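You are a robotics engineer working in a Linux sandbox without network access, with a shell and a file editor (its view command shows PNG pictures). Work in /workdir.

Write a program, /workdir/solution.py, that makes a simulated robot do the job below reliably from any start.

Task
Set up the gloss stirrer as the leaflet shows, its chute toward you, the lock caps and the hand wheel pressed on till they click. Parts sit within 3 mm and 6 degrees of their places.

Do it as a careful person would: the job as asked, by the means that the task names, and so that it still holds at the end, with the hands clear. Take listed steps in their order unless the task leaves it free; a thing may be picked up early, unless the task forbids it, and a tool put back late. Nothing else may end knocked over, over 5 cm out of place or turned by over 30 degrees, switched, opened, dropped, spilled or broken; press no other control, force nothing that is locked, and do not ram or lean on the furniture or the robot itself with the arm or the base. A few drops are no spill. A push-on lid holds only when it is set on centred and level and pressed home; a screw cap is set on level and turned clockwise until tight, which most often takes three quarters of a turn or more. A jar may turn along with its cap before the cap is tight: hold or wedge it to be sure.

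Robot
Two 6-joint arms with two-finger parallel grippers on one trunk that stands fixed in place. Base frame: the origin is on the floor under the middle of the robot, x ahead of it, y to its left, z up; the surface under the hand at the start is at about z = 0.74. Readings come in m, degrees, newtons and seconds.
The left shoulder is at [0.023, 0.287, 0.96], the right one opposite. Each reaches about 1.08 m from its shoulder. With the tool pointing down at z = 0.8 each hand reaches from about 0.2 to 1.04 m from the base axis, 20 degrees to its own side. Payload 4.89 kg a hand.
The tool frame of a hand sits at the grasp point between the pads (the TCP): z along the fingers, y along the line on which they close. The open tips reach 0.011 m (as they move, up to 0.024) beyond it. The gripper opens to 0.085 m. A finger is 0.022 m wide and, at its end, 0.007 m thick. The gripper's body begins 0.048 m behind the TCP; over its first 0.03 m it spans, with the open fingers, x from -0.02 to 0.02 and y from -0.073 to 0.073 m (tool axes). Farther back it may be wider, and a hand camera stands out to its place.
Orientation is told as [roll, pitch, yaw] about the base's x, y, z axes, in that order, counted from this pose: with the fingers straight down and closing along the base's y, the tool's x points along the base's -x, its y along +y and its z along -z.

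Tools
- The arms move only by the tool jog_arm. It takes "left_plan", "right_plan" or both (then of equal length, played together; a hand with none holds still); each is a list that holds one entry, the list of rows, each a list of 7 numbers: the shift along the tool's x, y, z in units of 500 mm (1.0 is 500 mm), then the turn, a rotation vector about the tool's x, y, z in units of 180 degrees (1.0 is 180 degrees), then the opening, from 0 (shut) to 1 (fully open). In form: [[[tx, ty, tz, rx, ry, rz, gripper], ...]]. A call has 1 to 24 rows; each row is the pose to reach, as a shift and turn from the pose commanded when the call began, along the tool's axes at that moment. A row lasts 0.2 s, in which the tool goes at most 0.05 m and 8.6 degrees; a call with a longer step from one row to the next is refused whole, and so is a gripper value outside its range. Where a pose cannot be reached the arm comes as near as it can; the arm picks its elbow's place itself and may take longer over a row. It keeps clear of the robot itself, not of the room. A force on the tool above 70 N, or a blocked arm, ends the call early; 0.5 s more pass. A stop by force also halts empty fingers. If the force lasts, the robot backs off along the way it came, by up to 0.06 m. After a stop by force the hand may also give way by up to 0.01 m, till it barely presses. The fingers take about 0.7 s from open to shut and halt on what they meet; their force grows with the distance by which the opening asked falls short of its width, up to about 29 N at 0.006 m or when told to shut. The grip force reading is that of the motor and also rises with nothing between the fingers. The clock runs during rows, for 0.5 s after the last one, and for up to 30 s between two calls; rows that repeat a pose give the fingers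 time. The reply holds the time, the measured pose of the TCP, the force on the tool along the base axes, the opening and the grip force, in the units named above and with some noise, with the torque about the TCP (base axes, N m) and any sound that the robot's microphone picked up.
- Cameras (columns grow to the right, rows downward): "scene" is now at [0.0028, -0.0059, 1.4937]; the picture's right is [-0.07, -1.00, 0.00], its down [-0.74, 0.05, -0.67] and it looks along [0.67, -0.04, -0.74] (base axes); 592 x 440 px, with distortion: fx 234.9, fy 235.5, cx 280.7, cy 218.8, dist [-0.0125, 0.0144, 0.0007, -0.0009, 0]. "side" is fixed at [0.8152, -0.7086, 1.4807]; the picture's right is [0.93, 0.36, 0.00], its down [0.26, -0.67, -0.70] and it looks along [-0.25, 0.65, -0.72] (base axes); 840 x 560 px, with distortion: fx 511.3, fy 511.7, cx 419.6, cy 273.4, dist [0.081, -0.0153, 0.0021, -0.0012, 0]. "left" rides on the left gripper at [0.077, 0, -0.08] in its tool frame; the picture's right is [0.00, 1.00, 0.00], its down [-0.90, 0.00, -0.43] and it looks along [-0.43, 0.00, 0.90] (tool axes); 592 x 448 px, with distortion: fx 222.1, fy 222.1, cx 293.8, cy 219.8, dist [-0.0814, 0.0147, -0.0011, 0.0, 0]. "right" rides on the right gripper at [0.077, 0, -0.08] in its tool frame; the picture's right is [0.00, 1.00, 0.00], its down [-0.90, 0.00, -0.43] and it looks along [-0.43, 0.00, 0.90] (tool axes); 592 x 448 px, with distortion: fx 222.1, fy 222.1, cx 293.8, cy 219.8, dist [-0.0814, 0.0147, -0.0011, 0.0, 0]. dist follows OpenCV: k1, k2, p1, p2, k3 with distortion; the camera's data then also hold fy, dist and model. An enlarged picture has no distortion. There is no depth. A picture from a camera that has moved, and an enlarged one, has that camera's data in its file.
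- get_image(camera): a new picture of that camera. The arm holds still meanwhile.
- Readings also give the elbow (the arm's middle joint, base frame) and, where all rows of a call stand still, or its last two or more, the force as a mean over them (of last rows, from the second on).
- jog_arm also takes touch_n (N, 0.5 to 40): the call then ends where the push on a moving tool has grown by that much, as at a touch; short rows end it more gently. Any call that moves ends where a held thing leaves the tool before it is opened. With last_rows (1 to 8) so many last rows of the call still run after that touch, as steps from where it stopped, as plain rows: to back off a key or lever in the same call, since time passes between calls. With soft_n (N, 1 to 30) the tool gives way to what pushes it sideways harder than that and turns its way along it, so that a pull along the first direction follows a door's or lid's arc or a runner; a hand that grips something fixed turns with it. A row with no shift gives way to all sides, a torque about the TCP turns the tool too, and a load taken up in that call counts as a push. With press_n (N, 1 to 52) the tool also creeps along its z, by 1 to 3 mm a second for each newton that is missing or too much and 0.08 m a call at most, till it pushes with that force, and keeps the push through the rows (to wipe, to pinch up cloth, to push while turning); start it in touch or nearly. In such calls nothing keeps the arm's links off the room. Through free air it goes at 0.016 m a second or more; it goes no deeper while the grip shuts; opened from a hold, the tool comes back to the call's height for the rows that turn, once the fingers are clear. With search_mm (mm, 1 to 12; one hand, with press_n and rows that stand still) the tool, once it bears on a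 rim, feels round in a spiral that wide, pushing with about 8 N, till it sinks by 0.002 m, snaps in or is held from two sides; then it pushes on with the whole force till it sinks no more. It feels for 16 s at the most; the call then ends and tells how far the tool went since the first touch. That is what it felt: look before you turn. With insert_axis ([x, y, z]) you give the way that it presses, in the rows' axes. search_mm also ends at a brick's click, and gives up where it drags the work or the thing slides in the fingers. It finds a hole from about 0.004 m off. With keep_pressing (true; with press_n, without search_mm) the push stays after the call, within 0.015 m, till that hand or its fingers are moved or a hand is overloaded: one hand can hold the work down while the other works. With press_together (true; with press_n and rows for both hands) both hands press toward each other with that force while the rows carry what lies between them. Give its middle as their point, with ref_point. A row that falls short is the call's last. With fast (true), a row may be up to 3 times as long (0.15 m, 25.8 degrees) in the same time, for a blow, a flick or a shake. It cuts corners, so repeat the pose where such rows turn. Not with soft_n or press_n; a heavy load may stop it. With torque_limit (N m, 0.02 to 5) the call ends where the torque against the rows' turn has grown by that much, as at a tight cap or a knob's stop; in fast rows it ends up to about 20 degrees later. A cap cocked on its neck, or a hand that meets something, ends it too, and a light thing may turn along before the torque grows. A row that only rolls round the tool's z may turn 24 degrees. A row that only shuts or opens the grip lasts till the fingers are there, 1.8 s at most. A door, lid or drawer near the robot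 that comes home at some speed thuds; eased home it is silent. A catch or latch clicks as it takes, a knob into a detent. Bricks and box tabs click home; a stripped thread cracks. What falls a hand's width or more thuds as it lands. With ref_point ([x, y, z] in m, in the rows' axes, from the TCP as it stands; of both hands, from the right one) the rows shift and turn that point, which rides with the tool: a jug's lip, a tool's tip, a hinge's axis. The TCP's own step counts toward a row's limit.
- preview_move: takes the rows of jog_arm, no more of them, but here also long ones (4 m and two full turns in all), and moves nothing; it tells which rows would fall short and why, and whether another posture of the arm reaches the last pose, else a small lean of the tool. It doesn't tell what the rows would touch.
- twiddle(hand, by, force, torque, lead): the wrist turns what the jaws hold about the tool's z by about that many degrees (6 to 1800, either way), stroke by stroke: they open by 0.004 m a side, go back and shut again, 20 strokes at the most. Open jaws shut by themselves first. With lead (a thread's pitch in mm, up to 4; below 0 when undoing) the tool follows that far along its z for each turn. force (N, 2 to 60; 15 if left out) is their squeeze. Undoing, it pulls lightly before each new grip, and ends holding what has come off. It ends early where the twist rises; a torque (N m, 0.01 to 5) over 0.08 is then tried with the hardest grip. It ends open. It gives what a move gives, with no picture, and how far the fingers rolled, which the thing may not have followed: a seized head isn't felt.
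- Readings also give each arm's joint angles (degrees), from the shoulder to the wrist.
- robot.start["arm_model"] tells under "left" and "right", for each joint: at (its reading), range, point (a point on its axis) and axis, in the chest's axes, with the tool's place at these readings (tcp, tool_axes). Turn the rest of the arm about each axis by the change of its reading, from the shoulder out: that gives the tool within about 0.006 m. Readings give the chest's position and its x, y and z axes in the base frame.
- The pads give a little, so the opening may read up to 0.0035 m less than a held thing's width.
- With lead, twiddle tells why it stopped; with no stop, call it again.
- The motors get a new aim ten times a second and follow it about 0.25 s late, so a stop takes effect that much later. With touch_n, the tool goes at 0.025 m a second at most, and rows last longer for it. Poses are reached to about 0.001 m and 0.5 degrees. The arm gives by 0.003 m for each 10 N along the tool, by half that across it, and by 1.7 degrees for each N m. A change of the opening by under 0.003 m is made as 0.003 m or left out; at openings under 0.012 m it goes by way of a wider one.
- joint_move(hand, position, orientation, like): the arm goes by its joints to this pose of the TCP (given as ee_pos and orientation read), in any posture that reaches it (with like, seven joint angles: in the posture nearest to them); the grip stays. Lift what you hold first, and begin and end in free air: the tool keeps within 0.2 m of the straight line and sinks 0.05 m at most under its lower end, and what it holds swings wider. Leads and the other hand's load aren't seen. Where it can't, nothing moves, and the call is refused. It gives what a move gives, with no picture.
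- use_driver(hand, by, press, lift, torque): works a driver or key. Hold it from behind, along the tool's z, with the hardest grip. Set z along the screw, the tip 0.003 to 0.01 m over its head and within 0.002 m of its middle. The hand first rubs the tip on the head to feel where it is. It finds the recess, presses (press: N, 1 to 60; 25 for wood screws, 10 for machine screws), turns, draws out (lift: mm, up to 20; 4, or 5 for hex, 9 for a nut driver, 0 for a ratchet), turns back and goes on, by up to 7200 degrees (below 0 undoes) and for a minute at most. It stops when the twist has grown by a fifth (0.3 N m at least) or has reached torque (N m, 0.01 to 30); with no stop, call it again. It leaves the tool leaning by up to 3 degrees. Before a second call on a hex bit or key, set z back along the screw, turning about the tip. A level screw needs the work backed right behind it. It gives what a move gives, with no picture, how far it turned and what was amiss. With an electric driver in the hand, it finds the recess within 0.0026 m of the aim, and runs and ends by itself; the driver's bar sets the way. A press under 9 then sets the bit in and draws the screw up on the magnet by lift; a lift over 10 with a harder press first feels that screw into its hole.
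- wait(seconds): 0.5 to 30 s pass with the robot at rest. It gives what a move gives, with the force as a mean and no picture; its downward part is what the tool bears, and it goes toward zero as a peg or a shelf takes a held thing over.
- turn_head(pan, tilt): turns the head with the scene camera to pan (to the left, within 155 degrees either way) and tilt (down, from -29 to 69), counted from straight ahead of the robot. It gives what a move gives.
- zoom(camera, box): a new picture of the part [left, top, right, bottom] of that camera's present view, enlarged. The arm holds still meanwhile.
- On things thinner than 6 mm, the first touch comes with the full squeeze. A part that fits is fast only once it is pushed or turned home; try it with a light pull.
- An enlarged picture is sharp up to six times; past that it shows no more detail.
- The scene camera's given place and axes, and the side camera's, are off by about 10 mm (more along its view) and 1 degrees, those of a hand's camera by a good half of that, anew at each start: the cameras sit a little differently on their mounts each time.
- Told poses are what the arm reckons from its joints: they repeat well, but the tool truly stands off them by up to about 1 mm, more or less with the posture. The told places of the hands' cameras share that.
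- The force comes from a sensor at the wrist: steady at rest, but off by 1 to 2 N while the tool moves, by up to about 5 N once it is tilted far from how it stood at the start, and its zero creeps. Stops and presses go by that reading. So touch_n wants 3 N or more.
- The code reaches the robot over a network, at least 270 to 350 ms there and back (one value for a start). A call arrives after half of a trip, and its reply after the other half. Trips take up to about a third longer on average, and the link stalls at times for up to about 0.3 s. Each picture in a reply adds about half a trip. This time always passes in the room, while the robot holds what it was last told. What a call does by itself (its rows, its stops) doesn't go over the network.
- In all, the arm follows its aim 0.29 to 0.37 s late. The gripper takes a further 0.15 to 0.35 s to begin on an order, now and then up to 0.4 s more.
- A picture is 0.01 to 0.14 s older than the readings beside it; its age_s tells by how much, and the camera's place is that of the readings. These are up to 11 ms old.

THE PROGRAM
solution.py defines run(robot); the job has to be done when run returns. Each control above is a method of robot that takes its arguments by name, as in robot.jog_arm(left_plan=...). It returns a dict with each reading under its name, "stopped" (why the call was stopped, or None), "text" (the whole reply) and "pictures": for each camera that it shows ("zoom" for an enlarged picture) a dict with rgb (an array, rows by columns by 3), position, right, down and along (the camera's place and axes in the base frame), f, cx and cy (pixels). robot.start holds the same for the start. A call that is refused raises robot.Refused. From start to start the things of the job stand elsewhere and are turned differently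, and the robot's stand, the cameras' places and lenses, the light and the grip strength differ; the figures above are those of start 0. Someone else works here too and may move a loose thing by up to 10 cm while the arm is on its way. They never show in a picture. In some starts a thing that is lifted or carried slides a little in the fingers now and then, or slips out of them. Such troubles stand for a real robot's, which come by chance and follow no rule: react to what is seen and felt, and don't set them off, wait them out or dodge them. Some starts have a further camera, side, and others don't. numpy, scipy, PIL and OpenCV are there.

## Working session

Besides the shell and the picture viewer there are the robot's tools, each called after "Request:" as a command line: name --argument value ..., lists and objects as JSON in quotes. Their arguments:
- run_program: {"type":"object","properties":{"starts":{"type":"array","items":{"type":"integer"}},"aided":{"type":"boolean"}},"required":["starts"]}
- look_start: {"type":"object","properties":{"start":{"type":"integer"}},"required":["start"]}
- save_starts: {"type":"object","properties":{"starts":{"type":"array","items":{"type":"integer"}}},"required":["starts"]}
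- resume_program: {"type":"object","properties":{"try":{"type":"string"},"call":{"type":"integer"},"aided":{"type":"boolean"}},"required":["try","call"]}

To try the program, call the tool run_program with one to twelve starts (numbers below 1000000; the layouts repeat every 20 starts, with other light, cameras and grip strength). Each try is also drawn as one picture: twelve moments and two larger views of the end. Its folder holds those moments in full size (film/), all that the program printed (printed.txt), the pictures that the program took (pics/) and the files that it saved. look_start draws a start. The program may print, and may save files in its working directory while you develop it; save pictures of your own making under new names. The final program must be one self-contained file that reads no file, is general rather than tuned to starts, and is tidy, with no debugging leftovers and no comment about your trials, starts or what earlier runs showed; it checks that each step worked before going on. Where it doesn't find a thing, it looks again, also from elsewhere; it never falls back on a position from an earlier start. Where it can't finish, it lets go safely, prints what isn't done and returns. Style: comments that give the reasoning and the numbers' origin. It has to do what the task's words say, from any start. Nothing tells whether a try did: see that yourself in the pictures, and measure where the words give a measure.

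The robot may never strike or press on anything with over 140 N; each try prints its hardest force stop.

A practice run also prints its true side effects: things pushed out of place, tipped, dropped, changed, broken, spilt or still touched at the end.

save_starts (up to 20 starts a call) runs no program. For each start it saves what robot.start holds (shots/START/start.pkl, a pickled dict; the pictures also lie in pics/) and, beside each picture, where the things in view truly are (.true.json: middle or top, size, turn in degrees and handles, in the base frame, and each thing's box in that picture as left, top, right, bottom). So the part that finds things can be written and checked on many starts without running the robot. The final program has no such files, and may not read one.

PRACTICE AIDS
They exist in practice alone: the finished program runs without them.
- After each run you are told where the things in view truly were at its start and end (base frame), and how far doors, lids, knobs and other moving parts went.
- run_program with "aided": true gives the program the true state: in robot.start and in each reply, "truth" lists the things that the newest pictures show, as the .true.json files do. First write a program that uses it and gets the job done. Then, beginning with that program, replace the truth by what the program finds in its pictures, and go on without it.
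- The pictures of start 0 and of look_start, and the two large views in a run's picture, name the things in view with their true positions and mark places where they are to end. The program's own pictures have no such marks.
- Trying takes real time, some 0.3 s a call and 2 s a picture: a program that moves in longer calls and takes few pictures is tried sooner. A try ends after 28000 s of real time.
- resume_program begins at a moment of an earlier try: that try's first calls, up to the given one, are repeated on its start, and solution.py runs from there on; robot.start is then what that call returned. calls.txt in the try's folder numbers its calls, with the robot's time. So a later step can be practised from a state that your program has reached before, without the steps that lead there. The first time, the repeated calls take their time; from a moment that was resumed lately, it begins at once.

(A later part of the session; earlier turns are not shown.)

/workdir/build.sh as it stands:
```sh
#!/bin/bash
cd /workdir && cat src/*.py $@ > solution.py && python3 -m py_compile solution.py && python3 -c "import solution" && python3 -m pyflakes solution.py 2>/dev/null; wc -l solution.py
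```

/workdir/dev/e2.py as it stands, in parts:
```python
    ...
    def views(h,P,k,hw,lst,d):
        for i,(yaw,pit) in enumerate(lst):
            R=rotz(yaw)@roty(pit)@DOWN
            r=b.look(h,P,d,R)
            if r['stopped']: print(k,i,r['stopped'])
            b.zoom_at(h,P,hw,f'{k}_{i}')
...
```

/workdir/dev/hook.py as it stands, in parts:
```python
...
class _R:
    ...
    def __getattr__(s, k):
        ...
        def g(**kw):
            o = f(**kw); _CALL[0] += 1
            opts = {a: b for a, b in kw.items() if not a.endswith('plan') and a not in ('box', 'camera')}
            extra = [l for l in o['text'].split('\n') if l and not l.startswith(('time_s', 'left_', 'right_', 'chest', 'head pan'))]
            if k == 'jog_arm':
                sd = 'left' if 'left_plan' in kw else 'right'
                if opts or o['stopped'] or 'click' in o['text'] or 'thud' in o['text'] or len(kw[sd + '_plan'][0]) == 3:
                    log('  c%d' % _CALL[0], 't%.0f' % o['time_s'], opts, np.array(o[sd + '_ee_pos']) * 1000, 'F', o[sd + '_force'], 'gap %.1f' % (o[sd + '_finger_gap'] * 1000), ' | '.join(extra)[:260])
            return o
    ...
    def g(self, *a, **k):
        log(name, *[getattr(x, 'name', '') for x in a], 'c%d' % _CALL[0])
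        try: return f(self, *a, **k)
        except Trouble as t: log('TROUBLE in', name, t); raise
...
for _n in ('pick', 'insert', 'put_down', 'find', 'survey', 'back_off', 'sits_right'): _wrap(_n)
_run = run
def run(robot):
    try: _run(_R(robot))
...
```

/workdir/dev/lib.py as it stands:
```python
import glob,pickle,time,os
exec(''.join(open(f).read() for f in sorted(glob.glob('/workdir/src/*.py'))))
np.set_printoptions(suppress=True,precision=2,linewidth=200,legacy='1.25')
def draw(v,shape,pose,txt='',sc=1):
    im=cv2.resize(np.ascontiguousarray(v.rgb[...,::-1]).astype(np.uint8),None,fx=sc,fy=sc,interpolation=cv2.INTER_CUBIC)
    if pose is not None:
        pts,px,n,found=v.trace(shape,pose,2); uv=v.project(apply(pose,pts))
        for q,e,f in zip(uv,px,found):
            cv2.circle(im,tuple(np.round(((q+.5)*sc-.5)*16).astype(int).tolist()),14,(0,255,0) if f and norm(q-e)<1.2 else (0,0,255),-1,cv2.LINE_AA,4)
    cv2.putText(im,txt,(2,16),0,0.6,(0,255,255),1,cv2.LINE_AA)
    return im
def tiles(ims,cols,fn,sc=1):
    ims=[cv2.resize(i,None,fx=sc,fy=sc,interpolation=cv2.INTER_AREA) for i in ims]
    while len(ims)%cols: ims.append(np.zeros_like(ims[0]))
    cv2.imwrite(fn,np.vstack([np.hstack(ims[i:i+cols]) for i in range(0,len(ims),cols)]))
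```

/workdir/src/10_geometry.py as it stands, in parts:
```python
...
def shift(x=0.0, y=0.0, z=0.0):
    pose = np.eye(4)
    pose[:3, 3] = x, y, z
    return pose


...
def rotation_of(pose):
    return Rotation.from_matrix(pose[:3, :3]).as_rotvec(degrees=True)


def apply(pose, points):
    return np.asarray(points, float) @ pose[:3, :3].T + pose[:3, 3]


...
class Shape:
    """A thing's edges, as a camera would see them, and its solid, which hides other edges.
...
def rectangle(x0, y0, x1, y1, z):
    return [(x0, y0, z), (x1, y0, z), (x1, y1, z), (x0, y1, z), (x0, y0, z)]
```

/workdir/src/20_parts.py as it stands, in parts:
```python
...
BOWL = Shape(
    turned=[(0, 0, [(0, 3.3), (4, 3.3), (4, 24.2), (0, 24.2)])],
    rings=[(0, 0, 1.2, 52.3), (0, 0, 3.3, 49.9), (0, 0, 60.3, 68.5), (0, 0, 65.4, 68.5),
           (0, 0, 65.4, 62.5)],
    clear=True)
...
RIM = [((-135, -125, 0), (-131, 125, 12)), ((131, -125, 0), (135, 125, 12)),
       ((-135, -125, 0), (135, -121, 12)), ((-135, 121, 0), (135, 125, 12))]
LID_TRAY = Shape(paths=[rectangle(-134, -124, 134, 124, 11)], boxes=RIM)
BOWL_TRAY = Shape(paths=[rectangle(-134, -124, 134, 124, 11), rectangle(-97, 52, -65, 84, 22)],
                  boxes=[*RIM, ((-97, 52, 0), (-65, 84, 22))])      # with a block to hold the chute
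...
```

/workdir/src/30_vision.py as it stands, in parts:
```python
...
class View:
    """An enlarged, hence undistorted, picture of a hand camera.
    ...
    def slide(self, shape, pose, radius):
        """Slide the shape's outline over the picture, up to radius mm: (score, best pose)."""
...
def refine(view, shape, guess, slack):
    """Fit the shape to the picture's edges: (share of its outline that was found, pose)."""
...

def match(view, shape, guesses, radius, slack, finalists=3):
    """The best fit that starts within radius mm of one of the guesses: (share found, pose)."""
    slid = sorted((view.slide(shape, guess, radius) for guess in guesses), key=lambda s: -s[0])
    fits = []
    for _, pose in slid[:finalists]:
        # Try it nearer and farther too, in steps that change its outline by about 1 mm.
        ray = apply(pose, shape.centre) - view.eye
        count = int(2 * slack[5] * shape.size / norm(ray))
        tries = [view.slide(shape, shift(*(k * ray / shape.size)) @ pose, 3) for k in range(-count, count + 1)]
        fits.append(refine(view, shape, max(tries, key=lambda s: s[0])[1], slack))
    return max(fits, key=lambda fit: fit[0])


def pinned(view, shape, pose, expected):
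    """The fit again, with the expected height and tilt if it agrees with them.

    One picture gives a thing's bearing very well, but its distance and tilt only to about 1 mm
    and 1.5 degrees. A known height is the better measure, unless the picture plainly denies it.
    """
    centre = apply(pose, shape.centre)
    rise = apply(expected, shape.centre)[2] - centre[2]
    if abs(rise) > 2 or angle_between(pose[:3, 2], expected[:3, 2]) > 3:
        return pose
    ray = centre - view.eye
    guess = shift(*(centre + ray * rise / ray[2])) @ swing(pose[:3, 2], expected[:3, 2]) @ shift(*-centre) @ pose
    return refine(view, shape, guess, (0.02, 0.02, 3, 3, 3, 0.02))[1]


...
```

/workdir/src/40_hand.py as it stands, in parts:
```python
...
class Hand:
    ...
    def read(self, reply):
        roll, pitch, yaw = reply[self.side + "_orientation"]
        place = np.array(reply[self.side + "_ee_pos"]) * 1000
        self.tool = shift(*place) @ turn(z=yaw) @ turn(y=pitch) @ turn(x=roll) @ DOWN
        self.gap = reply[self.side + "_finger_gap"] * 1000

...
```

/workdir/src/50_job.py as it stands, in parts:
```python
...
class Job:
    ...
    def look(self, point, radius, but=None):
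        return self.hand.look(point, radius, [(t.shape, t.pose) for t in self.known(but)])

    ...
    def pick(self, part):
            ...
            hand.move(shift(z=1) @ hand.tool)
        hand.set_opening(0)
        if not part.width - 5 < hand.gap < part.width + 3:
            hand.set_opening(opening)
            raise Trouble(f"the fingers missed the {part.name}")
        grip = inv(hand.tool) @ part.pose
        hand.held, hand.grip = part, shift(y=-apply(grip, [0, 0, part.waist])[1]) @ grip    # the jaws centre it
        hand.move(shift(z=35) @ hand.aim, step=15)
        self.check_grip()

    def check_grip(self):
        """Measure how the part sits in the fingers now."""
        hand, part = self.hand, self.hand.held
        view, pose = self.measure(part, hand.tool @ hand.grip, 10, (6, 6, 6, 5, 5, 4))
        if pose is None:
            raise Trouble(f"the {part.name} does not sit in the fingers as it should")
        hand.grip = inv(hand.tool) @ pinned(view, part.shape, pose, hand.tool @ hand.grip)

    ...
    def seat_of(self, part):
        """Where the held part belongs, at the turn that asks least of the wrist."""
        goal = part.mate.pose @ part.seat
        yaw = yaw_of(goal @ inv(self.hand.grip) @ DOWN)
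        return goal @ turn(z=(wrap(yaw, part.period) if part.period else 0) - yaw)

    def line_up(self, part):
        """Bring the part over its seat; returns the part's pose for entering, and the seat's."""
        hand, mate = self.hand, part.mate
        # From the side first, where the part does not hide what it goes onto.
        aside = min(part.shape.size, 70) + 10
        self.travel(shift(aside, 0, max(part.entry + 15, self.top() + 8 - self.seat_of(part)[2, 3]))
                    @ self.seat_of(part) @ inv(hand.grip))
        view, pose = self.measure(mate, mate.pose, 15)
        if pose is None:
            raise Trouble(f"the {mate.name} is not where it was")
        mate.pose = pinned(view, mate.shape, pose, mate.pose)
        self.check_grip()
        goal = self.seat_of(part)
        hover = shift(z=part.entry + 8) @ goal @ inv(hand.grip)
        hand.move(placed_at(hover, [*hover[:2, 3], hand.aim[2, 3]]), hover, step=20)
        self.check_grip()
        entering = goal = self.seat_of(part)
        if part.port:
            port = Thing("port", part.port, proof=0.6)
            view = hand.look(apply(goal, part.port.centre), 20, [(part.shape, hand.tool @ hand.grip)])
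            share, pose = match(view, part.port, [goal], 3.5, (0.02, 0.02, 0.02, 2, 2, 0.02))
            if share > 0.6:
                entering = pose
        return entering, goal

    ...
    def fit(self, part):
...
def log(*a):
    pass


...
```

Request:
run_program --starts '[0]' --aided true

```text
start 0: the program crashed; ended at 142 s after 64 calls; force stops 0; side effects: stirrer bowl is still touched; picture: runs/009_start0/film.png
truly, at the start (base frame, m): stirrer bowl middle [0.774, 0.276, 0.777], turned -88.0 degrees; stirring paddle middle [0.641, 0.231, 0.795], turned -88.0 degrees; stirrer lid middle [0.755, -0.309, 0.757], turned -92.0 degrees; shaft bushing middle [0.627, -0.326, 0.754], turned -92.0 degrees; glitter chute middle [0.601, 0.313, 0.759], turned 93.0 degrees; lock cap middle [0.602, -0.39, 0.754], turned -92.0 degrees; lock cap middle [0.654, -0.391, 0.754], turned -92.0 degrees; hand wheel middle [0.511, -0.21, 0.76], turned 57.0 degrees; stirrer lid tray middle [0.703, -0.308, 0.746], turned -92.0 degrees; stirrer stand middle [0.688, -0.04, 0.789], turned -90.0 degrees; bowl tray middle [0.724, 0.274, 0.751], turned -88.0 degrees; stirrer leaflet middle [0.988, -0.04, 0.873], turned -90.0 degrees
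truly, at the end (base frame, m): stirrer bowl middle [0.765, -0.039, 0.941], turned -88.0 degrees; stirring paddle middle [0.641, 0.231, 0.795], turned -88.0 degrees; stirrer lid middle [0.755, -0.309, 0.757], turned -92.0 degrees; shaft bushing middle [0.627, -0.326, 0.754], turned -92.0 degrees; glitter chute middle [0.601, 0.313, 0.759], turned 93.0 degrees; lock cap middle [0.602, -0.39, 0.754], turned -92.0 degrees; lock cap middle [0.654, -0.391, 0.754], turned -92.0 degrees; hand wheel middle [0.511, -0.21, 0.76], turned 57.0 degrees; stirrer stand middle [0.688, -0.04, 0.789], turned -90.0 degrees; stirrer leaflet middle [0.988, -0.04, 0.873], turned -90.0 degrees; stirrer lid tray middle [0.703, -0.308, 0.746], turned -92.0 degrees; bowl tray middle [0.724, 0.274, 0.751], turned -88.0 degrees
Trying again: the bowl does not sit in the fingers as it should.
Trying again: the bowl does not sit in the fingers as it should.
Trying again: the bowl does not sit in the fingers as it should.
Trying again: the bowl does not sit in the fingers as it should.
Traceback (most recent call last):
  File "solution.py", line 1173, in run
    try: _run(_R(robot))
         ~~~~^^^^^^^^^^^
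  File "solution.py", line 1123, in run
    Job(robot).work()
    ~~~~~~~~~~~~~~~^^
  File "solution.py", line 1111, in work
    self.fit(part)
    ~~~~~~~~^^^^^^
  File "solution.py", line 1099, in fit
    raise Trouble(f"the {part.name} could not be fitted")
<run_path>.Trouble: the bowl could not be fitted
```

```bash
cd /workdir && cat > dev/show.py <<'E'
import sys,glob,cv2,numpy as np
d=sorted(glob.glob('/workdir/runs/'+sys.argv[1]+'*'))[-1]; sc=float(sys.argv[2]); ns=[]
for a in sys.argv[3:]:
    if '-' in a: x,y=a.split('-'); ns+=range(int(x),int(y)+1)
    else: ns.append(int(a))
ims=[cv2.resize(cv2.imread(d+'/m%03d.jpg'%n),None,fx=sc,fy=sc,interpolation=cv2.INTER_AREA) for n in ns]
cols=min(len(ims),int(1800/ims[0].shape[1]))
while len(ims)%cols: ims.append(np.zeros_like(ims[0]))
cv2.imwrite('/tmp/a.png',np.vstack([np.hstack(ims[i:i+cols]) for i in range(0,len(ims),cols)]))
E
cut -c1-230 runs/009_start0/log.txt | head -70
```

```text
 m1 STAND 0.81 [686.7 -36.7 730.1] tilt 0.5 yaw 0.2 d [ 3.13 -2.82 -9.87] 2.4s
 m2 STAND 0.79 [687.  -36.6 729.8] tilt 0.6 yaw 0.1 d [ 0.36  0.15 -0.37] 2.8s
 m3 STAND 0.91 [686.7 -36.7 730.5] tilt 0.6 yaw 0.1 d [ 0.2  -0.24  0.72] 0.6s
 m4 STAND 0.84 [686.  -37.4 730.9] tilt 0.5 yaw 0.1 d [-0.73 -0.49  1.1 ] 0.6s
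 m5 STAND 0.88 [691.9 -36.9 731.5] tilt 0.5 yaw 0.2 d [ 5.35 -0.41  1.69] 0.6s
 m6 STAND 0.84 [691.1 -40.2 730.7] tilt 0.6 yaw 0.1 d [ 4.31 -4.06  0.92] 0.5s
 m7 STAND 0.91 [687.5 -37.  730.7] tilt 0.5 yaw 0.1 d [ 0.88 -0.55  0.96] 0.6s
survey c15
 m8 BOWL_TRAY 1.0 [724.1 275.4 739.3] tilt 0.0 yaw 2.1 d [26.41 35.02 -0.13] 0.3s
 m9 BOWL 0.72 [774.6 276.6 743.1] tilt 0.5 yaw 0.0 d [1.37 0.06 0.91] 0.1s
 m10 BOWL 0.77 [774.8 276.7 743.4] tilt 0.1 yaw 0.0 d [0.38 0.2  0.23] 0.2s
 m11 PADDLE 0.8 [641.6 230.3 737.6] tilt 0.3 yaw -177.8 d [ 1.76  0.16 -5.85] 0.5s
 m12 PADDLE 0.91 [641.2 231.2 741.8] tilt 0.1 yaw -177.7 d [-0.43  0.59  4.21] 0.9s
 m13 CHUTE 0.79 [600.2 313.7 743.3] tilt 0.5 yaw 0.0 d [-1.71 -0.74 -0.11] 0.4s
 m14 CHUTE 0.84 [600.7 313.7 743.9] tilt 0.1 yaw 0.0 d [0.42 0.06 0.63] 0.7s
 m15 STAND 0.88 [682.1 -35.7 746.1] tilt 0.6 yaw -0.2 d [-5.56  3.6   6.68] 0.5s
 m16 STAND 0.84 [679.8 -44.  744.6] tilt 0.7 yaw -0.2 d [-7.58 -4.33  5.23] 0.6s
 m17 STAND 0.87 [679.5 -36.2 743. ] tilt 0.6 yaw 0.0 d [-8.21  3.05  3.54] 0.6s
 m18 STAND 0.87 [688.6 -33.9 744.5] tilt 0.4 yaw -0.1 d [0.57 5.42 5.09] 0.6s
 m19 STAND 0.92 [682.5 -36.4 746.1] tilt 0.6 yaw -0.2 d [-5.17  2.9   6.65] 0.7s
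survey c32
 m20 LID_TRAY 0.0 [ 695.4 -320.6  738.7] tilt 0.0 yaw -30.1 d [0. 0. 0.] 0.1s
 m21 LID 0.95 [ 752.4 -310.   741.6] tilt 0.1 yaw -1.8 d [-0.59 -0.45  2.87] 1.8s
 m22 LID 0.93 [ 752.7 -309.9  742.1] tilt 0.2 yaw -1.8 d [0.34 0.19 0.47] 2.0s
 m23 CAP 0.95 [ 652.4 -392.5  739.7] tilt 0.7 yaw 0.0 d [ 0.41 -0.02  0.97] 0.2s
 m24 CAP 0.96 [ 652.2 -391.8  742.3] tilt 0.2 yaw 0.0 d [-0.23  0.77  2.59] 0.3s
 m25 CAP 0.41 [ 711.3 -306.7  753.9] tilt 161.5 yaw 19.9 d [ 5.26  2.41 -3.82] 0.2s
 m26 CAP 0.87 [ 599.5 -390.1  746.7] tilt 2.8 yaw 0.0 d [-1.71  0.97  8.01] 0.2s
 m27 CAP 0.85 [ 600.2 -390.2  741.6] tilt 0.6 yaw -0.0 d [ 0.85 -0.67 -5.17] 0.3s
 m28 BUSHING 1.0 [ 628.2 -325.8  739.9] tilt 9.1 yaw -0.0 d [ 1.62 -0.33  1.03] 0.3s
 m29 BUSHING 0.95 [ 625.1 -325.9  743.5] tilt 0.3 yaw 0.0 d [-1.58  0.02  3.78] 0.4s
 m30 WHEEL 0.9 [ 509.9 -210.3  740. ] tilt 1.2 yaw 145.2 d [0.47 0.22 1.24] 0.4s
 m31 WHEEL 0.88 [ 509.6 -209.9  738.9] tilt 0.1 yaw 147.2 d [ 0.11  0.45 -1.05] 0.7s
pick bowl c39
 m32 BOWL 0.83 [774.6 276.2 744. ] tilt 0.2 yaw 0.0 d [-0.24 -0.47  0.63] 0.1s
  c44 t110 {'touch_n': 4.0} [774.8 275.2 780.6] F [-0.2, 0.4, 0.9] gap 22.3 left joints allow a turn about the tool's z of: [170.0, -170.0]
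  c45 t111 {'touch_n': 4.0} [774.7 275.2 775.1] F [-0.1, -0.4, 1.1] gap 22.3 left joints allow a turn about the tool's z of: [170.0, -170.0]
  c46 t113 {} [774.7 275.2 775. ] F [-0.3, -0.6, 1.1] gap 7.9 left joints allow a turn about the tool's z of: [170.0, -170.0]
 m33 BOWL 0.47 [774.  275.6 778.7] tilt 2.2 yaw 0.0 d [1.2  0.06 1.49] 0.2s
insert bowl c48
 m34 STAND 0.84 [688.2 -40.  739.6] tilt 0.1 yaw 0.0 d [2.24 0.61 0.86] 0.4s
 m35 BOWL 0.36 [764.4 -38.6 842.9] tilt 2.0 yaw 0.0 d [-1.11  0.9  -1.52] 0.2s
TROUBLE in insert the bowl does not sit in the fingers as it should
back_off c51
insert bowl c52
 m36 STAND 0.83 [688.3 -40.  739.3] tilt 0.1 yaw 0.0 d [0.17 0.16 0.54] 0.4s
 m37 BOWL 0.37 [767.3 -38.1 842.3] tilt 1.1 yaw -0.0 d [-1.34  1.54 -1.32] 0.2s
TROUBLE in insert the bowl does not sit in the fingers as it should
back_off c55
insert bowl c56
 m38 STAND 0.83 [688.2 -39.9 739.3] tilt 0.1 yaw 0.0 d [0.04 0.09 0.56] 0.4s
 m39 BOWL 0.34 [767.1 -38.4 842.1] tilt 0.8 yaw 0.0 d [-1.27  1.45 -1.78] 0.2s
TROUBLE in insert the bowl does not sit in the fingers as it should
back_off c59
insert bowl c60
 m40 STAND 0.85 [688.2 -39.9 739.3] tilt 0.1 yaw 0.0 d [0.1  0.04 0.54] 0.4s
 m41 BOWL 0.34 [767.2 -37.9 841.6] tilt 1.9 yaw -0.0 d [-1.01  0.9  -1.86] 0.2s
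TROUBLE in insert the bowl does not sit in the fingers as it should
back_off c63
```

```bash
cd /workdir && python3 dev/show.py 009 1 20 32 33 34 35 37
```

```text
(no output)
```

View /tmp/a.png

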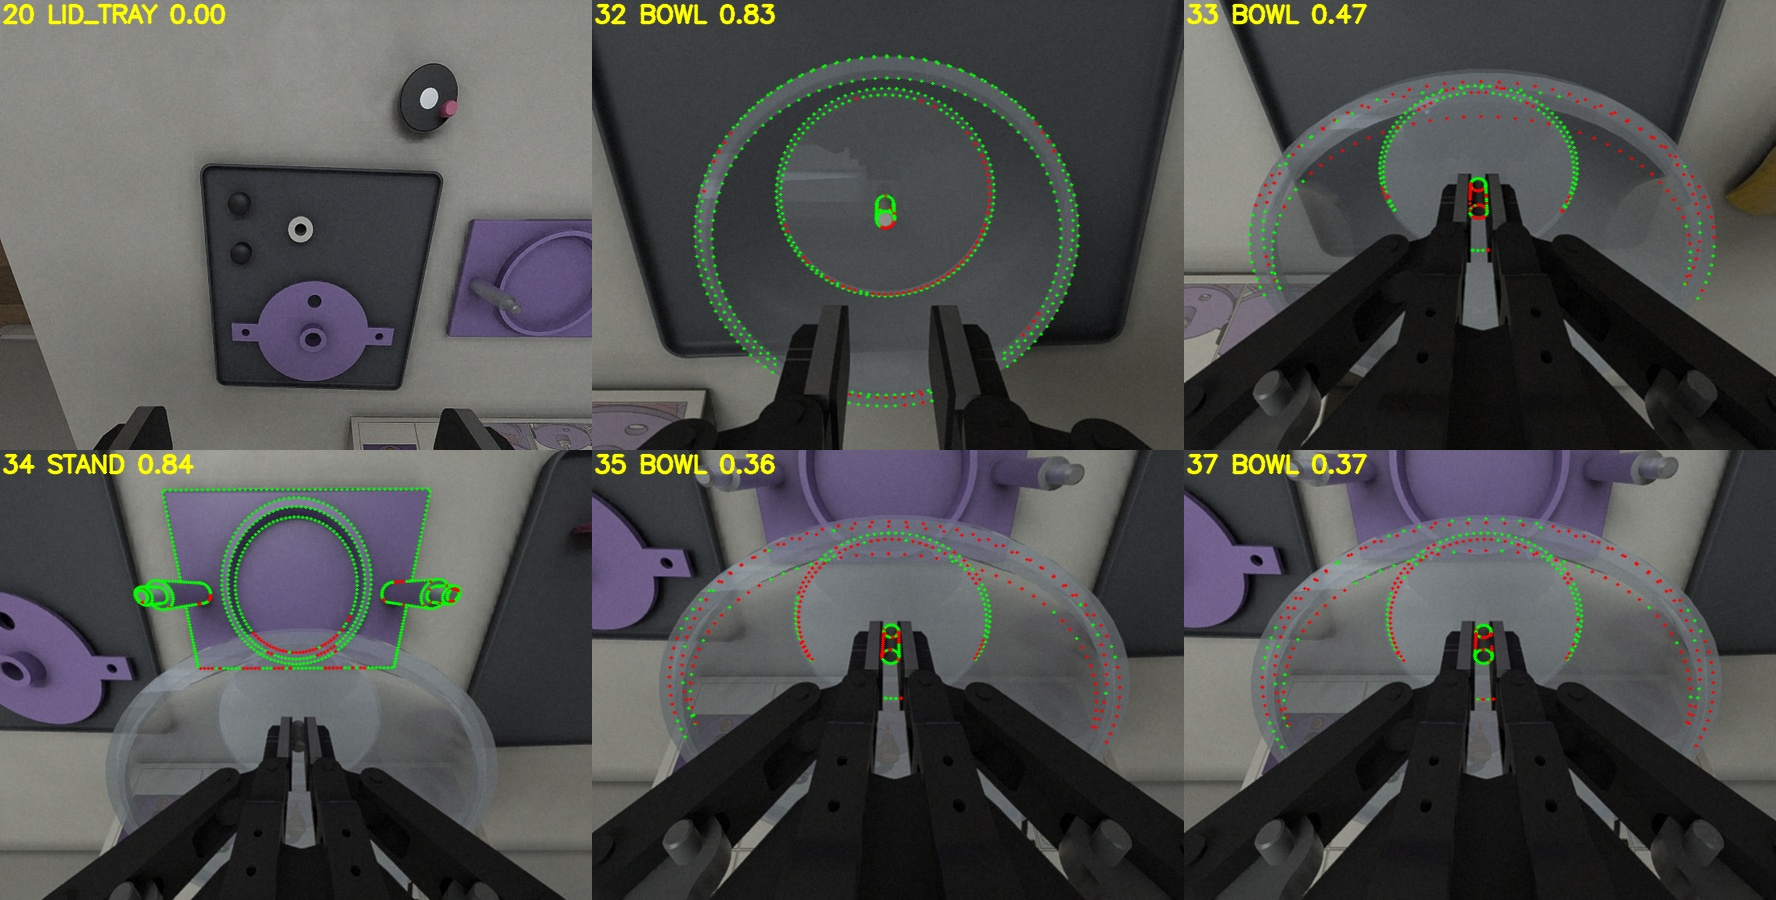

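```bash
cd /workdir && cat >> dev/lib.py <<'E'

def load(run):
    d=sorted(glob.glob('/workdir/runs/'+run+'*'))[-1]; out={}
    for r in pickle.load(open(d+'/views.pkl','rb')):
        T=r['told']
        v=View(dict(rgb=cv2.imdecode(r['png'],1),f=r['f'],cx=r['middle'][0],cy=r['middle'][1],position=T[:3,3]/1000,right=T[:3,0],down=T[:3,1],along=T[:3,2]),inv(T)@r['pose'],
               [(globals()[s] if isinstance(s,str) else Shape(boxes=s),p) for s,p in r['blockers']])
        r['v']=v; r['shape']=globals().get(r['name']); out[r['n']]=r
    return out
E
python3 - <<'E'
exec(open('/workdir/dev/lib.py').read())
R=load('009'); ims=[]
for n in (33,35):
    r=R[n]; v=r['v']; g=r['guess']
    if n==35: g=v.told@inv(R[33]['v'].told)@R[33]['guess']
    q,P=refine(v,BOWL,g,(6,6,6,5,5,4)); print(n,q,P[:3,3]-g[:3,3],rotation_of(P),v.slide(BOWL,g,10)[1][:3,3]-g[:3,3])
    ims+=[draw(v,BOWL,g,'guess',1.5),draw(v,BOWL,P,'%.2f'%q,1.5)]
tiles(ims,2,'/tmp/a.png')
E
```

```text
33 0.6929133858267716 [0.18 0.44 1.53] [ 0.08 -0.15  0.  ] [0.   1.22 0.  ]
35 0.6587926509186351 [0.19 0.45 1.52] [ 0.12 -0.16  0.01] [0.   1.21 0.  ]
```

View /tmp/a.png

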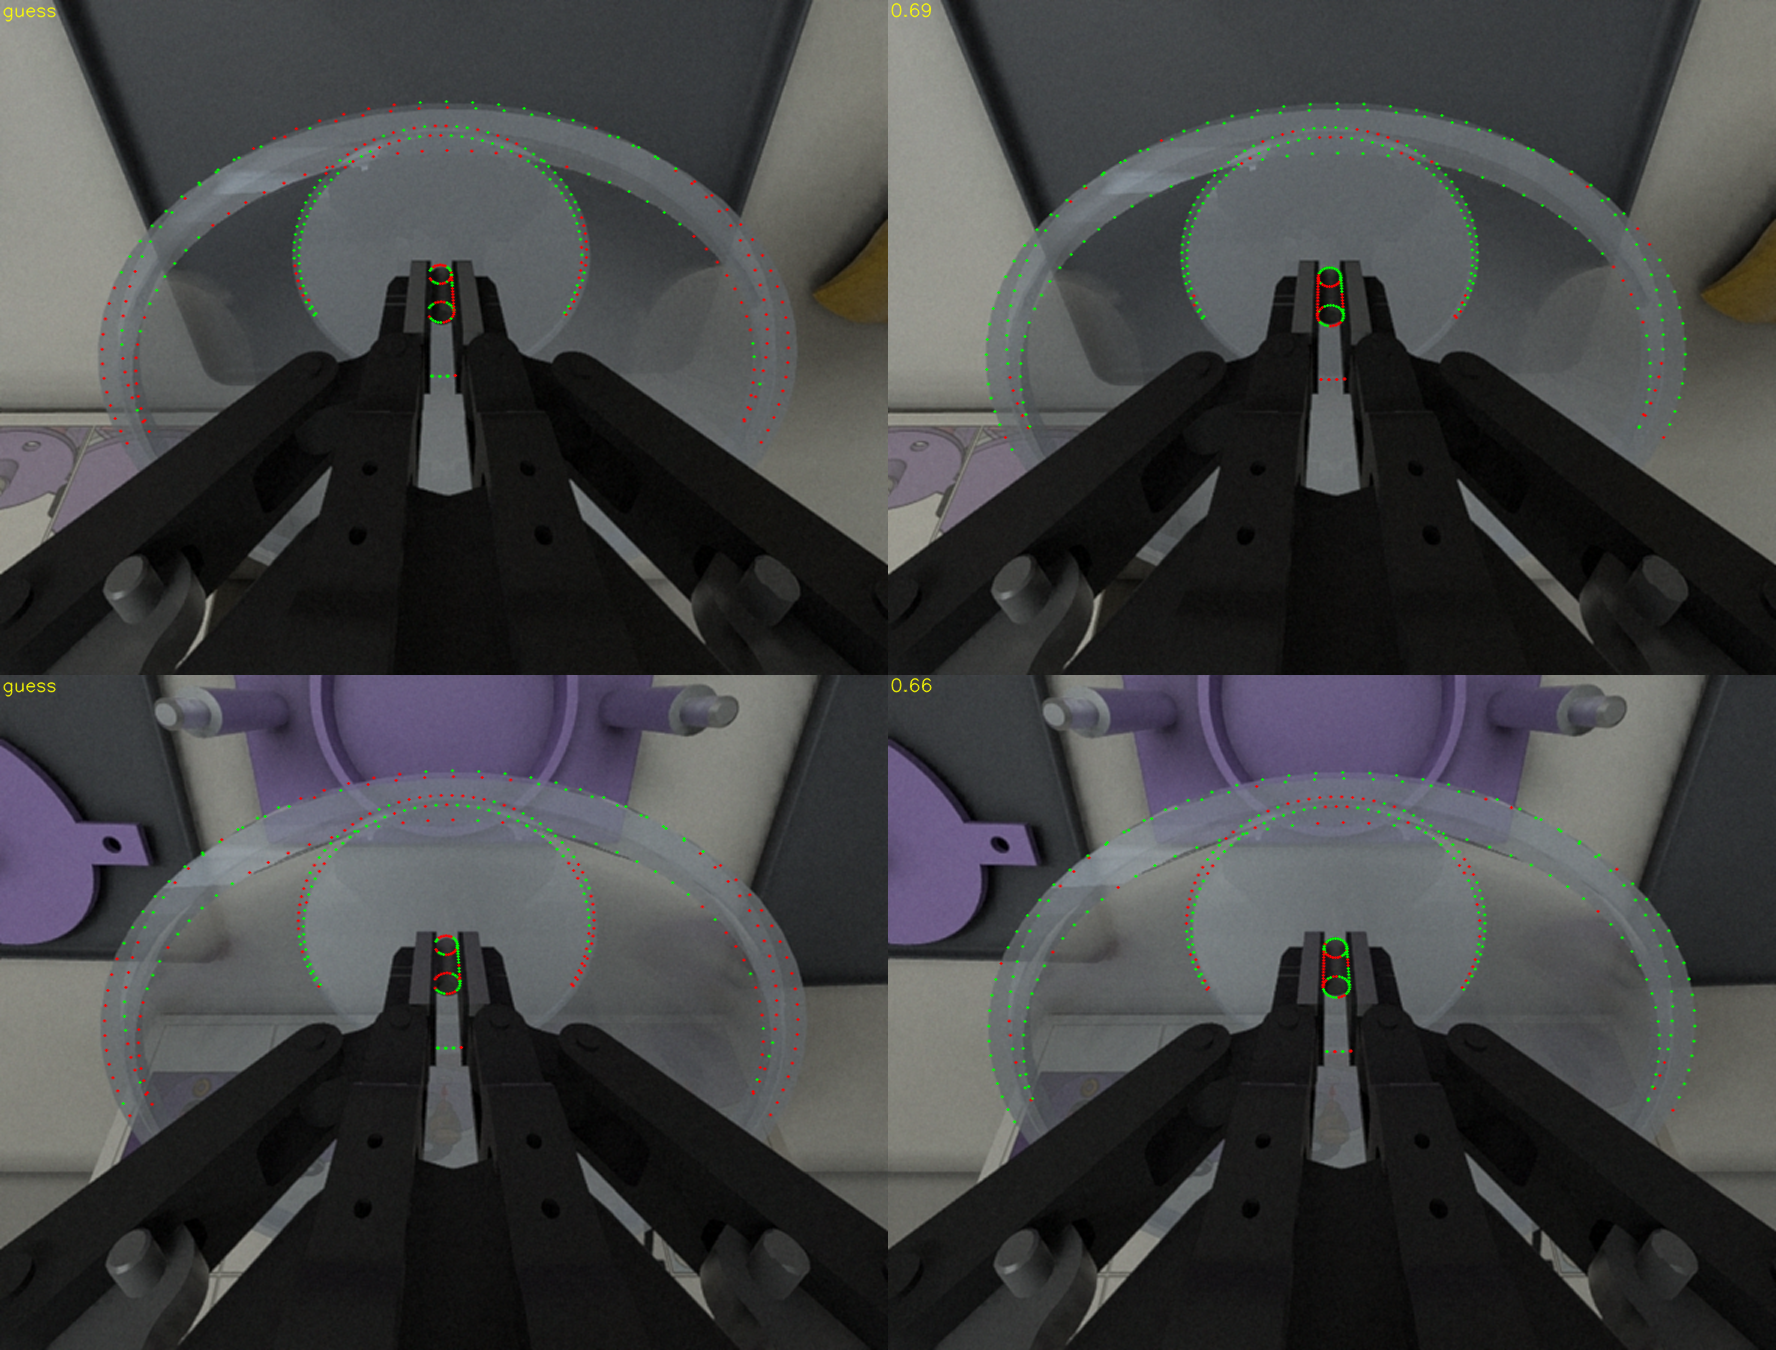

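```bash
cd /workdir && python3 - <<'E'
v=open('src/30_vision.py').read()
a=v.index("def match("); b=v.index("def pinned(")
v=v[:a]+'''def match(view, shape, guesses, radius, slack, finalists=3):
    """The best fit that starts within radius mm of one of the guesses: (share found, pose)."""
    slid = sorted((view.slide(shape, guess, radius) for guess in guesses), key=lambda s: -s[0])
    starts = guesses[:1]
    for _, pose in slid[:finalists]:
        # Try it nearer and farther too, in steps that change its outline by about 1 mm.
        ray = apply(pose, shape.centre) - view.eye
        count = int(2 * slack[5] * shape.size / norm(ray))
        tries = [view.slide(shape, shift(*(k * ray / shape.size)) @ pose, 3) for k in range(-count, count + 1)]
        starts.append(max(tries, key=lambda s: s[0])[1])
    return max((refine(view, shape, start, slack) for start in starts), key=lambda fit: fit[0])


'''+v[b:]
open('src/30_vision.py','w').write(v)
p=open('src/20_parts.py').read()
p=p.replace("124, 11)], boxes=RIM)","124, 12)], boxes=RIM)").replace("124, 11), rectangle(-97","124, 12), rectangle(-97")
open('src/20_parts.py','w').write(p)
j=open('src/50_job.py').read()
j=j.replace("        aside = min(part.shape.size, 70) + 10\n","        aside = 80\n")
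j=j.replace('''        self.check_grip()
        goal = self.seat_of(part)
        hover''','''        goal = self.seat_of(part)
        if part.port:
            view = hand.look(apply(goal, part.port.centre), 20, [(part.shape, hand.tool @ hand.grip)])
            share, pose = match(view, part.port, [goal], 3.5, (0.02, 0.02, 0.02, 2, 2, 0.02))
        hover''')
open('src/50_job.py','w').write(j)
h=open('dev/hook.py').read()
h=h.replace("'chest', 'head pan'","'chest', 'head pan', 'left joints', 'right joints'")
h=h.replace("_run = run\n","""_pinned = pinned
def pinned(view, shape, pose, expected):
    P = _pinned(view, shape, pose, expected)
    if P is pose: log('    NOT PINNED')
    else: log('    pinned by', (P - pose)[:3, 3].round(2), 'to', P[:3, 3].round(2))
    return P
_run = run
""")
open('dev/hook.py','w').write(h)
E
./build.sh dev/hook.py
```

```text
1182 solution.py
```

Request:
run_program --starts '[0]' --aided true

```text
start 0: the program ran to its end; ended at 459 s after 205 calls; force stops 0; side effects: none; picture: runs/010_start0/film.png
truly, at the start (base frame, m): stirrer bowl middle [0.774, 0.276, 0.777], turned -88.0 degrees; stirring paddle middle [0.641, 0.231, 0.795], turned -88.0 degrees; stirrer lid middle [0.755, -0.309, 0.757], turned -92.0 degrees; shaft bushing middle [0.627, -0.326, 0.754], turned -92.0 degrees; glitter chute middle [0.601, 0.313, 0.759], turned 93.0 degrees; lock cap middle [0.602, -0.39, 0.754], turned -92.0 degrees; lock cap middle [0.654, -0.391, 0.754], turned -92.0 degrees; hand wheel middle [0.511, -0.21, 0.76], turned 57.0 degrees; stirrer lid tray middle [0.703, -0.308, 0.746], turned -92.0 degrees; stirrer stand middle [0.688, -0.04, 0.789], turned -90.0 degrees; bowl tray middle [0.724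, 0.274, 0.751], turned -88.0 degrees; stirrer leaflet middle [0.988, -0.04, 0.873], turned -90.0 degrees
truly, at the end (base frame, m): stirrer bowl middle [0.688, -0.04, 0.787], turned -88.0 degrees; stirring paddle middle [0.688, -0.04, 0.809], turned -89.0 degrees; stirrer lid middle [0.688, -0.039, 0.827], turned -90.0 degrees; shaft bushing middle [0.688, -0.039, 0.838], turned -92.0 degrees; glitter chute middle [0.644, -0.039, 0.832], turned 94.0 degrees; lock cap middle [0.688, -0.123, 0.835], turned -92.0 degrees; lock cap middle [0.688, 0.043, 0.835], turned -91.0 degrees; hand wheel middle [0.688, -0.04, 0.869], turned -89.0 degrees; dishtowel middle [0.724, 0.576, 0.759], its own corners [[0.697, 0.661, 0.743], [0.618, 0.503, 0.743], [0.812, 0.485, 0.743], [0.76, 0.712, 0.743]], 31% lying open; stirrer lid tray middle [0.703, -0.308, 0.746], turned -92.0 degrees
```

```bash
cd /workdir; sed -n '/^pick/,$p' runs/010_start0/log.txt | cut -c1-330 | head -150
```

```text
pick bowl c39
 m32 BOWL 0.82 [774.6 276.1 743.9] tilt 0.2 yaw -0.0 d [-0.5   0.4   0.68] 0.3s
    pinned by [-0.08 -0.02 -0.74] to [774.54 276.09 743.15]
  c44 t112 {'touch_n': 4.0} [774.4 275.8 781.1] F [-0.4, -0.4, 0.2] gap 22.3 
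  c45 t113 {'touch_n': 4.0} [774.4 275.6 775.6] F [0.6, 1.2, 0.6] gap 22.3 
  c46 t115 {} [774.4 275.6 775.5] F [0.7, 1.1, 0.6] gap 7.9 
 m33 BOWL 0.72 [774.8 275.9 778.6] tilt 0.1 yaw -0.0 d [0.2  0.33 0.88] 0.4s
    pinned by [ 0.06  0.21 -1.16] to [774.86 276.12 777.48]
insert bowl c48
 m34 STAND 0.84 [687.8 -39.6 739.4] tilt 0.2 yaw -0.2 d [1.87 1.03 0.23] 0.8s
    pinned by [ 0.12  0.02 -0.23] to [687.9  -39.54 739.15]
 m35 BOWL 0.71 [687.6 -39.6 774.3] tilt 0.1 yaw 0.0 d [-0.14  0.31  1.13] 0.5s
    pinned by [ 0.16  0.17 -1.11] to [687.75 -39.38 773.17]
  c53 t131 {} [687.7 -40.  801.3] F [0.2, -0.1, 0.4] gap 7.9 
  c54 t134 {'touch_n': 4.0} [687.5 -39.8 785.4] F [0.0, 0.5, 0.5] gap 7.9 stopped in row 10 (left hand): the force on the tool changed by as much as was asked; the commanded pose now lies on the row's line, as far along as the tool got
touch at -0.09
  c55 t136 {} [687.5 -39.8 785.4] F [-0.2, 0.6, 0.3] gap 17.6 
sits_right bowl c56
 m36 BOWL 0.82 [688.  -39.6 753.9] tilt 0.2 yaw 0.0 d [-0.01  0.1   0.81] 0.5s
seated [ 0.05 -0.08  0.72] 0.24 0.03
    pinned by [-0.14  0.05 -0.71] to [687.81 -39.57 753.15]
pick paddle c57
 m37 PADDLE 0.91 [640.9 231.1 743.3] tilt 0.1 yaw 2.0 d [-0.44  0.37  1.64] 0.3s
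    pinned by [ 0.11  0.07 -0.12] to [640.98 231.16 743.15]
  c61 t150 {'touch_n': 4.0} [640.8 230.6 839.4] F [0.5, -0.1, 0.5] gap 25.6 
  c62 t152 {} [640.7 230.6 839.3] F [0.5, -0.1, 0.6] gap 11.9 
 m38 PADDLE 0.84 [641.1 230.8 778.3] tilt 0.1 yaw 2.0 d [-0.11  0.32  0.51] 0.3s
    pinned by [ 0.35  0.04 -0.56] to [641.46 230.86 777.7 ]
insert paddle c64
 m39 BOWL 0.85 [687.2 -39.6 753.9] tilt 0.3 yaw 0.0 d [-0.52  0.09  0.73] 0.3s
    pinned by [-0.04  0.07 -0.72] to [687.14 -39.5  753.16]
 m40 BOWL_PIN 1.0 [687.4 -39.3 756.5] tilt 0.0 yaw 0.0 d [0.28 0.15 0.  ] 0.1s
 m41 PADDLE 0.84 [685.9 -39.7 772.4] tilt 0.7 yaw 2.9 d [ -0.88   0.47 -12.52] 0.3s
    NOT PINNED
 m42 BOWL_PIN 0.18 [686.4 -39.2 756.5] tilt 0.0 yaw 0.0 d [-0.7   0.34 -0.  ] 0.1s
  c72 t172 {'touch_n': 4.0} [687.1 -39.8 866.7] F [-0.1, 0.1, 1.6] gap 11.9 stopped in row 15 (left hand): the force on the tool changed by as much as was asked; the commanded pose now lies on the row's line, as far along as the tool got
touch at 1.34
  c73 t174 {} [687.2 -39.8 866.7] F [0.1, 0.5, 0.7] gap 21.6 
sits_right paddle c74
 m43 PADDLE 0.9 [687.7 -39.3 757.5] tilt 0.1 yaw 0.1 d [ 0.43  0.54 -0.33] 0.3s
seated [0.57 0.15 1.01] 0.09 0.09
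    pinned by [ 0.37  0.02 -1.01] to [688.08 -39.33 756.46]
pick lid c75
 m44 LID 0.98 [ 752.8 -309.7  742.8] tilt 0.1 yaw -1.8 d [-0.29 -0.15  0.18] 0.4s
    pinned by [-0.1  -0.01  0.35] to [ 752.75 -309.75  743.15]
  c82 t195 {'touch_n': 4.0} [ 752.6 -309.2  779.8] F [0.0, 0.1, 1.0] gap 46.1 
  c83 t197 {} [ 752.6 -309.2  779.9] F [-1.0, 0.0, 2.2] gap 32.0 
 m45 LID 0.91 [ 752.6 -309.9  777.2] tilt 0.1 yaw -1.8 d [ 0.14 -0.68 -0.22] 0.4s
    pinned by [ 0.13 -0.04 -0.29] to [ 752.7  -309.93  776.94]
insert lid c85
 m46 STAND 0.79 [685.9 -40.7 739.4] tilt 0.2 yaw -0.1 d [-1.88 -1.11  0.24] 0.7s
    pinned by [ 0.13 -0.02 -0.24] to [686.03 -40.67 739.15]
 m47 LID 0.91 [685.9 -40.1 860.4] tilt 0.3 yaw -0.3 d [-0.27 -0.16 -0.17] 0.6s
    pinned by [ 0.15 -0.01 -0.3 ] to [686.08 -40.08 860.08]
  c90 t212 {} [685.4 -39.6 893. ] F [-0.2, -0.3, -0.2] gap 32.0 
  c92 t218 {'touch_n': 4.0} [685.5 -40.1 855.2] F [0.2, 0.0, -0.3] gap 32.0 
  c93 t220 {'touch_n': 4.0} [685.8 -40.  849.8] F [0.2, -0.3, 1.2] gap 32.0 stopped in row 4 (right hand): the force on the tool changed by as much as was asked; the commanded pose now lies on the row's line, as far along as the tool got
touch at -0.09
  c94 t222 {} [685.8 -40.  849.8] F [-0.2, -0.3, 1.0] gap 42.1 
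sits_right lid c95
 m48 LID 0.89 [685.9 -40.7 813.1] tilt 0.2 yaw 0.1 d [-0.57 -0.    0.06] 0.5s
seated [-0.1  -0.   -0.03] 0.16 0.11
    pinned by [ 0.   -0.    0.03] to [685.94 -40.68 813.15]
pick left lock cap c96
 m49 CAP 0.91 [ 652.5 -391.7  743.4] tilt 0.1 yaw 0.0 d [-0.07 -0.03  0.91] 0.2s
    pinned by [ 0.11 -0.01 -0.2 ] to [ 652.61 -391.66  743.15]
  c101 t237 {'touch_n': 4.0} [ 652.8 -391.2  772.2] F [-0.2, -0.1, 0.8] gap 36.0 
  c102 t239 {} [ 652.8 -391.2  772.1] F [0.1, -0.2, 0.7] gap 22.0 
 m50 CAP 0.78 [ 652.8 -391.8  777.7] tilt 0.5 yaw 0.0 d [ 0.29 -0.79 -0.61] 0.1s
    pinned by [ 0.18  0.01 -0.13] to [ 653.01 -391.74  777.62]
insert left lock cap c104
  c106 t248 {} [765.4  42.8 895.7] F [-0.2, -0.5, 0.5] gap 22.0 
 m51 LID 0.87 [685.9 -40.8 813.3] tilt 0.2 yaw 0.1 d [ 0.03 -0.15  0.11] 0.5s
    pinned by [-0.01 -0.05 -0.11] to [685.94 -40.85 813.15]
 m52 POST_TIP 0.96 [686.5  42.4 824.2] tilt 0.0 yaw 0.4 d [0.84 0.27 0.  ] 0.1s
 m53 CAP 0.81 [684.9  41.7 844.9] tilt 0.3 yaw 0.5 d [-0.7  -0.06  0.74] 0.3s
    pinned by [ 0.64  0.08 -0.85] to [685.58  41.77 844.04]
 m54 POST_TIP 0.61 [685.2  42.  824.2] tilt 0.0 yaw 0.3 d [-0.46 -0.15 -0.  ] 0.1s
  c113 t257 {} [685.   42.4 869.6] F [-0.1, 0.1, 0.4] gap 22.0 
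  c114 t259 {'touch_n': 4.0} [685.8  42.8 863.1] F [2.2, 0.1, 0.9] gap 22.0 stopped in row 7 (right hand): the force on the tool changed by as much as was asked; the commanded pose now lies on the row's line, as far along as the tool got
touch at 10.0
  c115 t265 {'press_n': 30, 'search_mm': 3} [686.6  42.8 848.3] F [0.7, 0.1, 2.5] gap 22.0 the right tool went since the first touch: [0.0014, 0.0002, -0.0147] | heard: snap | stopped in row 10 (right hand): it sank and bears again, or is held from two sides; the commanded pose is now the measured one
after search -4.8
  c116 t268 {'press_n': 35} [686.6  42.9 848.2] F [-8.7, -5.4, 35.8] gap 22.0 
after press -4.9
  c117 t270 {} [686.6  42.9 848.2] F [-0.4, 0.0, 0.3] gap 32.0 
  c119 t275 {} [686.9  42.7 915.1] F [-0.5, -0.6, -0.3] gap 32.0 
sits_right left lock cap c119
 m55 CAP 0.9 [686.4  42.3 824.8] tilt 0.3 yaw 0.5 d [-0.69 -0.14  5.54] 0.1s
seated [0.67 0.19 0.65] 0.31 0.46
    pinned by [ 0.33 -0.07 -0.64] to [686.7   42.26 824.15]
pick right lock cap c120
 m56 CAP 0.9 [ 600.5 -390.3  743.5] tilt 0.1 yaw 0.1 d [ 0.07 -0.5   0.45] 0.1s
    pinned by [ 0.16 -0.01 -0.33] to [ 600.65 -390.33  743.15]
  c125 t286 {'touch_n': 4.0} [ 601.3 -390.1  771.8] F [-0.4, -0.2, 0.0] gap 36.0 
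  c126 t289 {} [ 601.2 -390.1  771.8] F [-0.2, -0.5, 0.4] gap 22.0 
 m57 CAP 0.79 [ 600.4 -390.4  778.1] tilt 0.4 yaw 0.1 d [ 0.03 -0.33  0.55] 0.1s
    pinned by [ 0.5   0.04 -0.68] to [ 600.92 -390.37  777.43]
insert right lock cap c128
 m58 LID 0.87 [686.  -40.3 813. ] tilt 0.2 yaw 0.0 d [ 0.09  0.55 -0.19] 0.5s
    pinned by [ 0.04 -0.09  0.19] to [686.03 -40.39 813.15]
 m59 POST_TIP 0.97 [ 686.2 -123.4  824.1] tilt 0.0 yaw -0.0 d [ 0.16 -0.04 -0.  ] 0.1s
 m60 CAP 0.72 [ 685.1 -123.5  844.7] tilt 0.1 yaw 0.1 d [-1.2  -0.04  1.05] 0.1s
    pinned by [ 0.9   0.09 -1.3 ] to [ 685.95 -123.41  843.41]
 m61 POST_TIP 0.59 [ 685.4 -123.6  824.1] tilt 0.0 yaw -0.1 d [-0.66 -0.24  0.  ] 0.1s
  c135 t304 {} [ 685.8 -123.   868.8] F [0.0, -0.4, 0.3] gap 22.0 
  c136 t306 {'touch_n': 4.0} [ 686.3 -123.3  861.9] F [0.4, -0.4, 0.1] gap 22.0 stopped in row 7 (right hand): the force on the tool changed by as much as was asked; the commanded pose now lies on the row's line, as far along as the tool got
touch at 9.11
  c137 t314 {'press_n': 30, 'search_mm': 3} [ 687.2 -122.9  848.5] F [-0.2, -0.2, 2.5] gap 22.0 the right tool went since the first touch: [0.0007, 0.0001, -0.0051] | heard: snap | stopped in row 10 (right hand): it sank and bears again, or is held from two sides; the commanded pose is now the measured one
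after search -4.29
  c138 t316 {'press_n': 35} [ 687.1 -122.9  848.5] F [-8.9, -3.4, 34.5] gap 22.0 
after press -4.29
  c139 t319 {} [ 687.2 -122.9  848.5] F [-0.6, -0.2, 0.8] gap 32.0 
  c141 t324 {} [ 686.8 -122.5  915.5] F [0.0, -0.4, -0.5] gap 32.0 
sits_right right lock cap c141
 m62 CAP 0.81 [ 686.7 -123.6  824.2] tilt 0.5 yaw -0.3 d [-1.03 -0.26  4.3 ] 0.1s
seated [ 0.58 -0.2   0.01] 0.47 -0.31
    pinned by [-0.15  0.07 -0.01] to [ 686.51 -123.53  824.15]
pick bushing c142
 m63 BUSHING 0.91 [ 625.6 -326.1  743.8] tilt 0.6 yaw -0.0 d [ 0.07 -0.5  -0.52] 0.3s
    pinned by [ 0.12 -0.02 -0.64] to [ 625.74 -326.08  743.15]
  c146 t332 {'touch_n': 4.0} [ 625.3 -326.   779.6] F [-0.4, -1.0, 0.6] gap 40.0 
  c147 t334 {} [ 625.2 -326.   779.5] F [-0.5, -1.0, 0.5] gap 25.9 
 m64 BUSHING 0.84 [ 625.6 -326.4  778.9] tilt 0.6 yaw -0.0 d [-0.26 -0.8   0.88] 0.1s
    pinned by [ 0.87 -0.12 -1.36] to [ 626.49 -326.56  777.57]
insert bushing c149
 m65 LID 0.86 [686.1 -40.4 813.2] tilt 0.1 yaw 0.0 d [ 0.08 -0.02  0.01] 0.5s
    pinned by [ 0.   -0.   -0.01] to [686.09 -40.42 813.15]
 m66 SHAFT_IN_HUB 0.94 [686.1 -40.2 827.1] tilt 0.0 yaw 0.2 d [0.01 0.22 0.  ] 0.2s
 m67 BUSHING 0.84 [685.2 -41.  867.6] tilt 0.6 yaw -0.0 d [-0.78 -0.14  0.88] 0.2s
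    pinned by [ 0.76 -0.2  -1.28] to [685.93 -41.19 866.36]
 m68 SHAFT_IN_HUB 0.67 [686.7 -40.3 827.1] tilt 0.0 yaw 0.2 d [0.63 0.15 0.  ] 0.1s
  c156 t349 {} [685.4 -39.8 899.1] F [-0.1, -1.0, 0.5] gap 25.9 
  c157 t354 {'touch_n': 4.0} [685.7 -39.9 863.2] F [-0.1, -0.7, 0.9] gap 25.9 stopped in row 20 (right hand): the force on the tool changed by as much as was asked; the commanded pose now lies on the row's line, as far along as the tool got
touch at -0.19
  c158 t356 {} [685.7 -39.9 863.2] F [0.0, -1.0, 0.6] gap 36.0 
sits_right bushing c159
 m69 BUSHING 0.94 [686.  -40.4 827.8] tilt 0.1 yaw -0.0 d [-1.01  0.06  0.9 ] 0.2s
seated [-0.13  0.06  0.71] 0.14 -0.01
    pinned by [ 0.26 -0.04 -0.71] to [686.22 -40.39 827.05]
pick hand wheel c160
 m70 WHEEL 0.77 [ 510.  -210.9  739.6] tilt 0.2 yaw 147.2 d [ 0.11 -1.27  0.27] 0.2s
    pinned by [ 0.13  0.15 -0.47] to [ 510.15 -210.72  739.15]
  c164 t371 {'touch_n': 4.0} [ 510.2 -211.2  768.7] F [-0.4, -0.4, 1.1] gap 65.9 
  c165 t374 {} [ 510.2 -211.2  768.8] F [-0.4, -0.4, 1.0] gap 51.1 
 m71 WHEEL 0.88 [ 509.  -211.2  774.5] tilt 0.9 yaw 147.4 d [-0.4  -0.12  0.6 ] 0.4s
    pinned by [ 0.53  0.73 -0.7 ] to [ 509.58 -210.44  773.76]
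insert hand wheel c167
 m72 LID 0.87 [686.1 -39.9 813.2] tilt 0.1 yaw -0.0 d [0.06 0.54 0.03] 0.8s
    pinned by [-0.02 -0.01 -0.03] to [686.11 -39.89 813.15]
```

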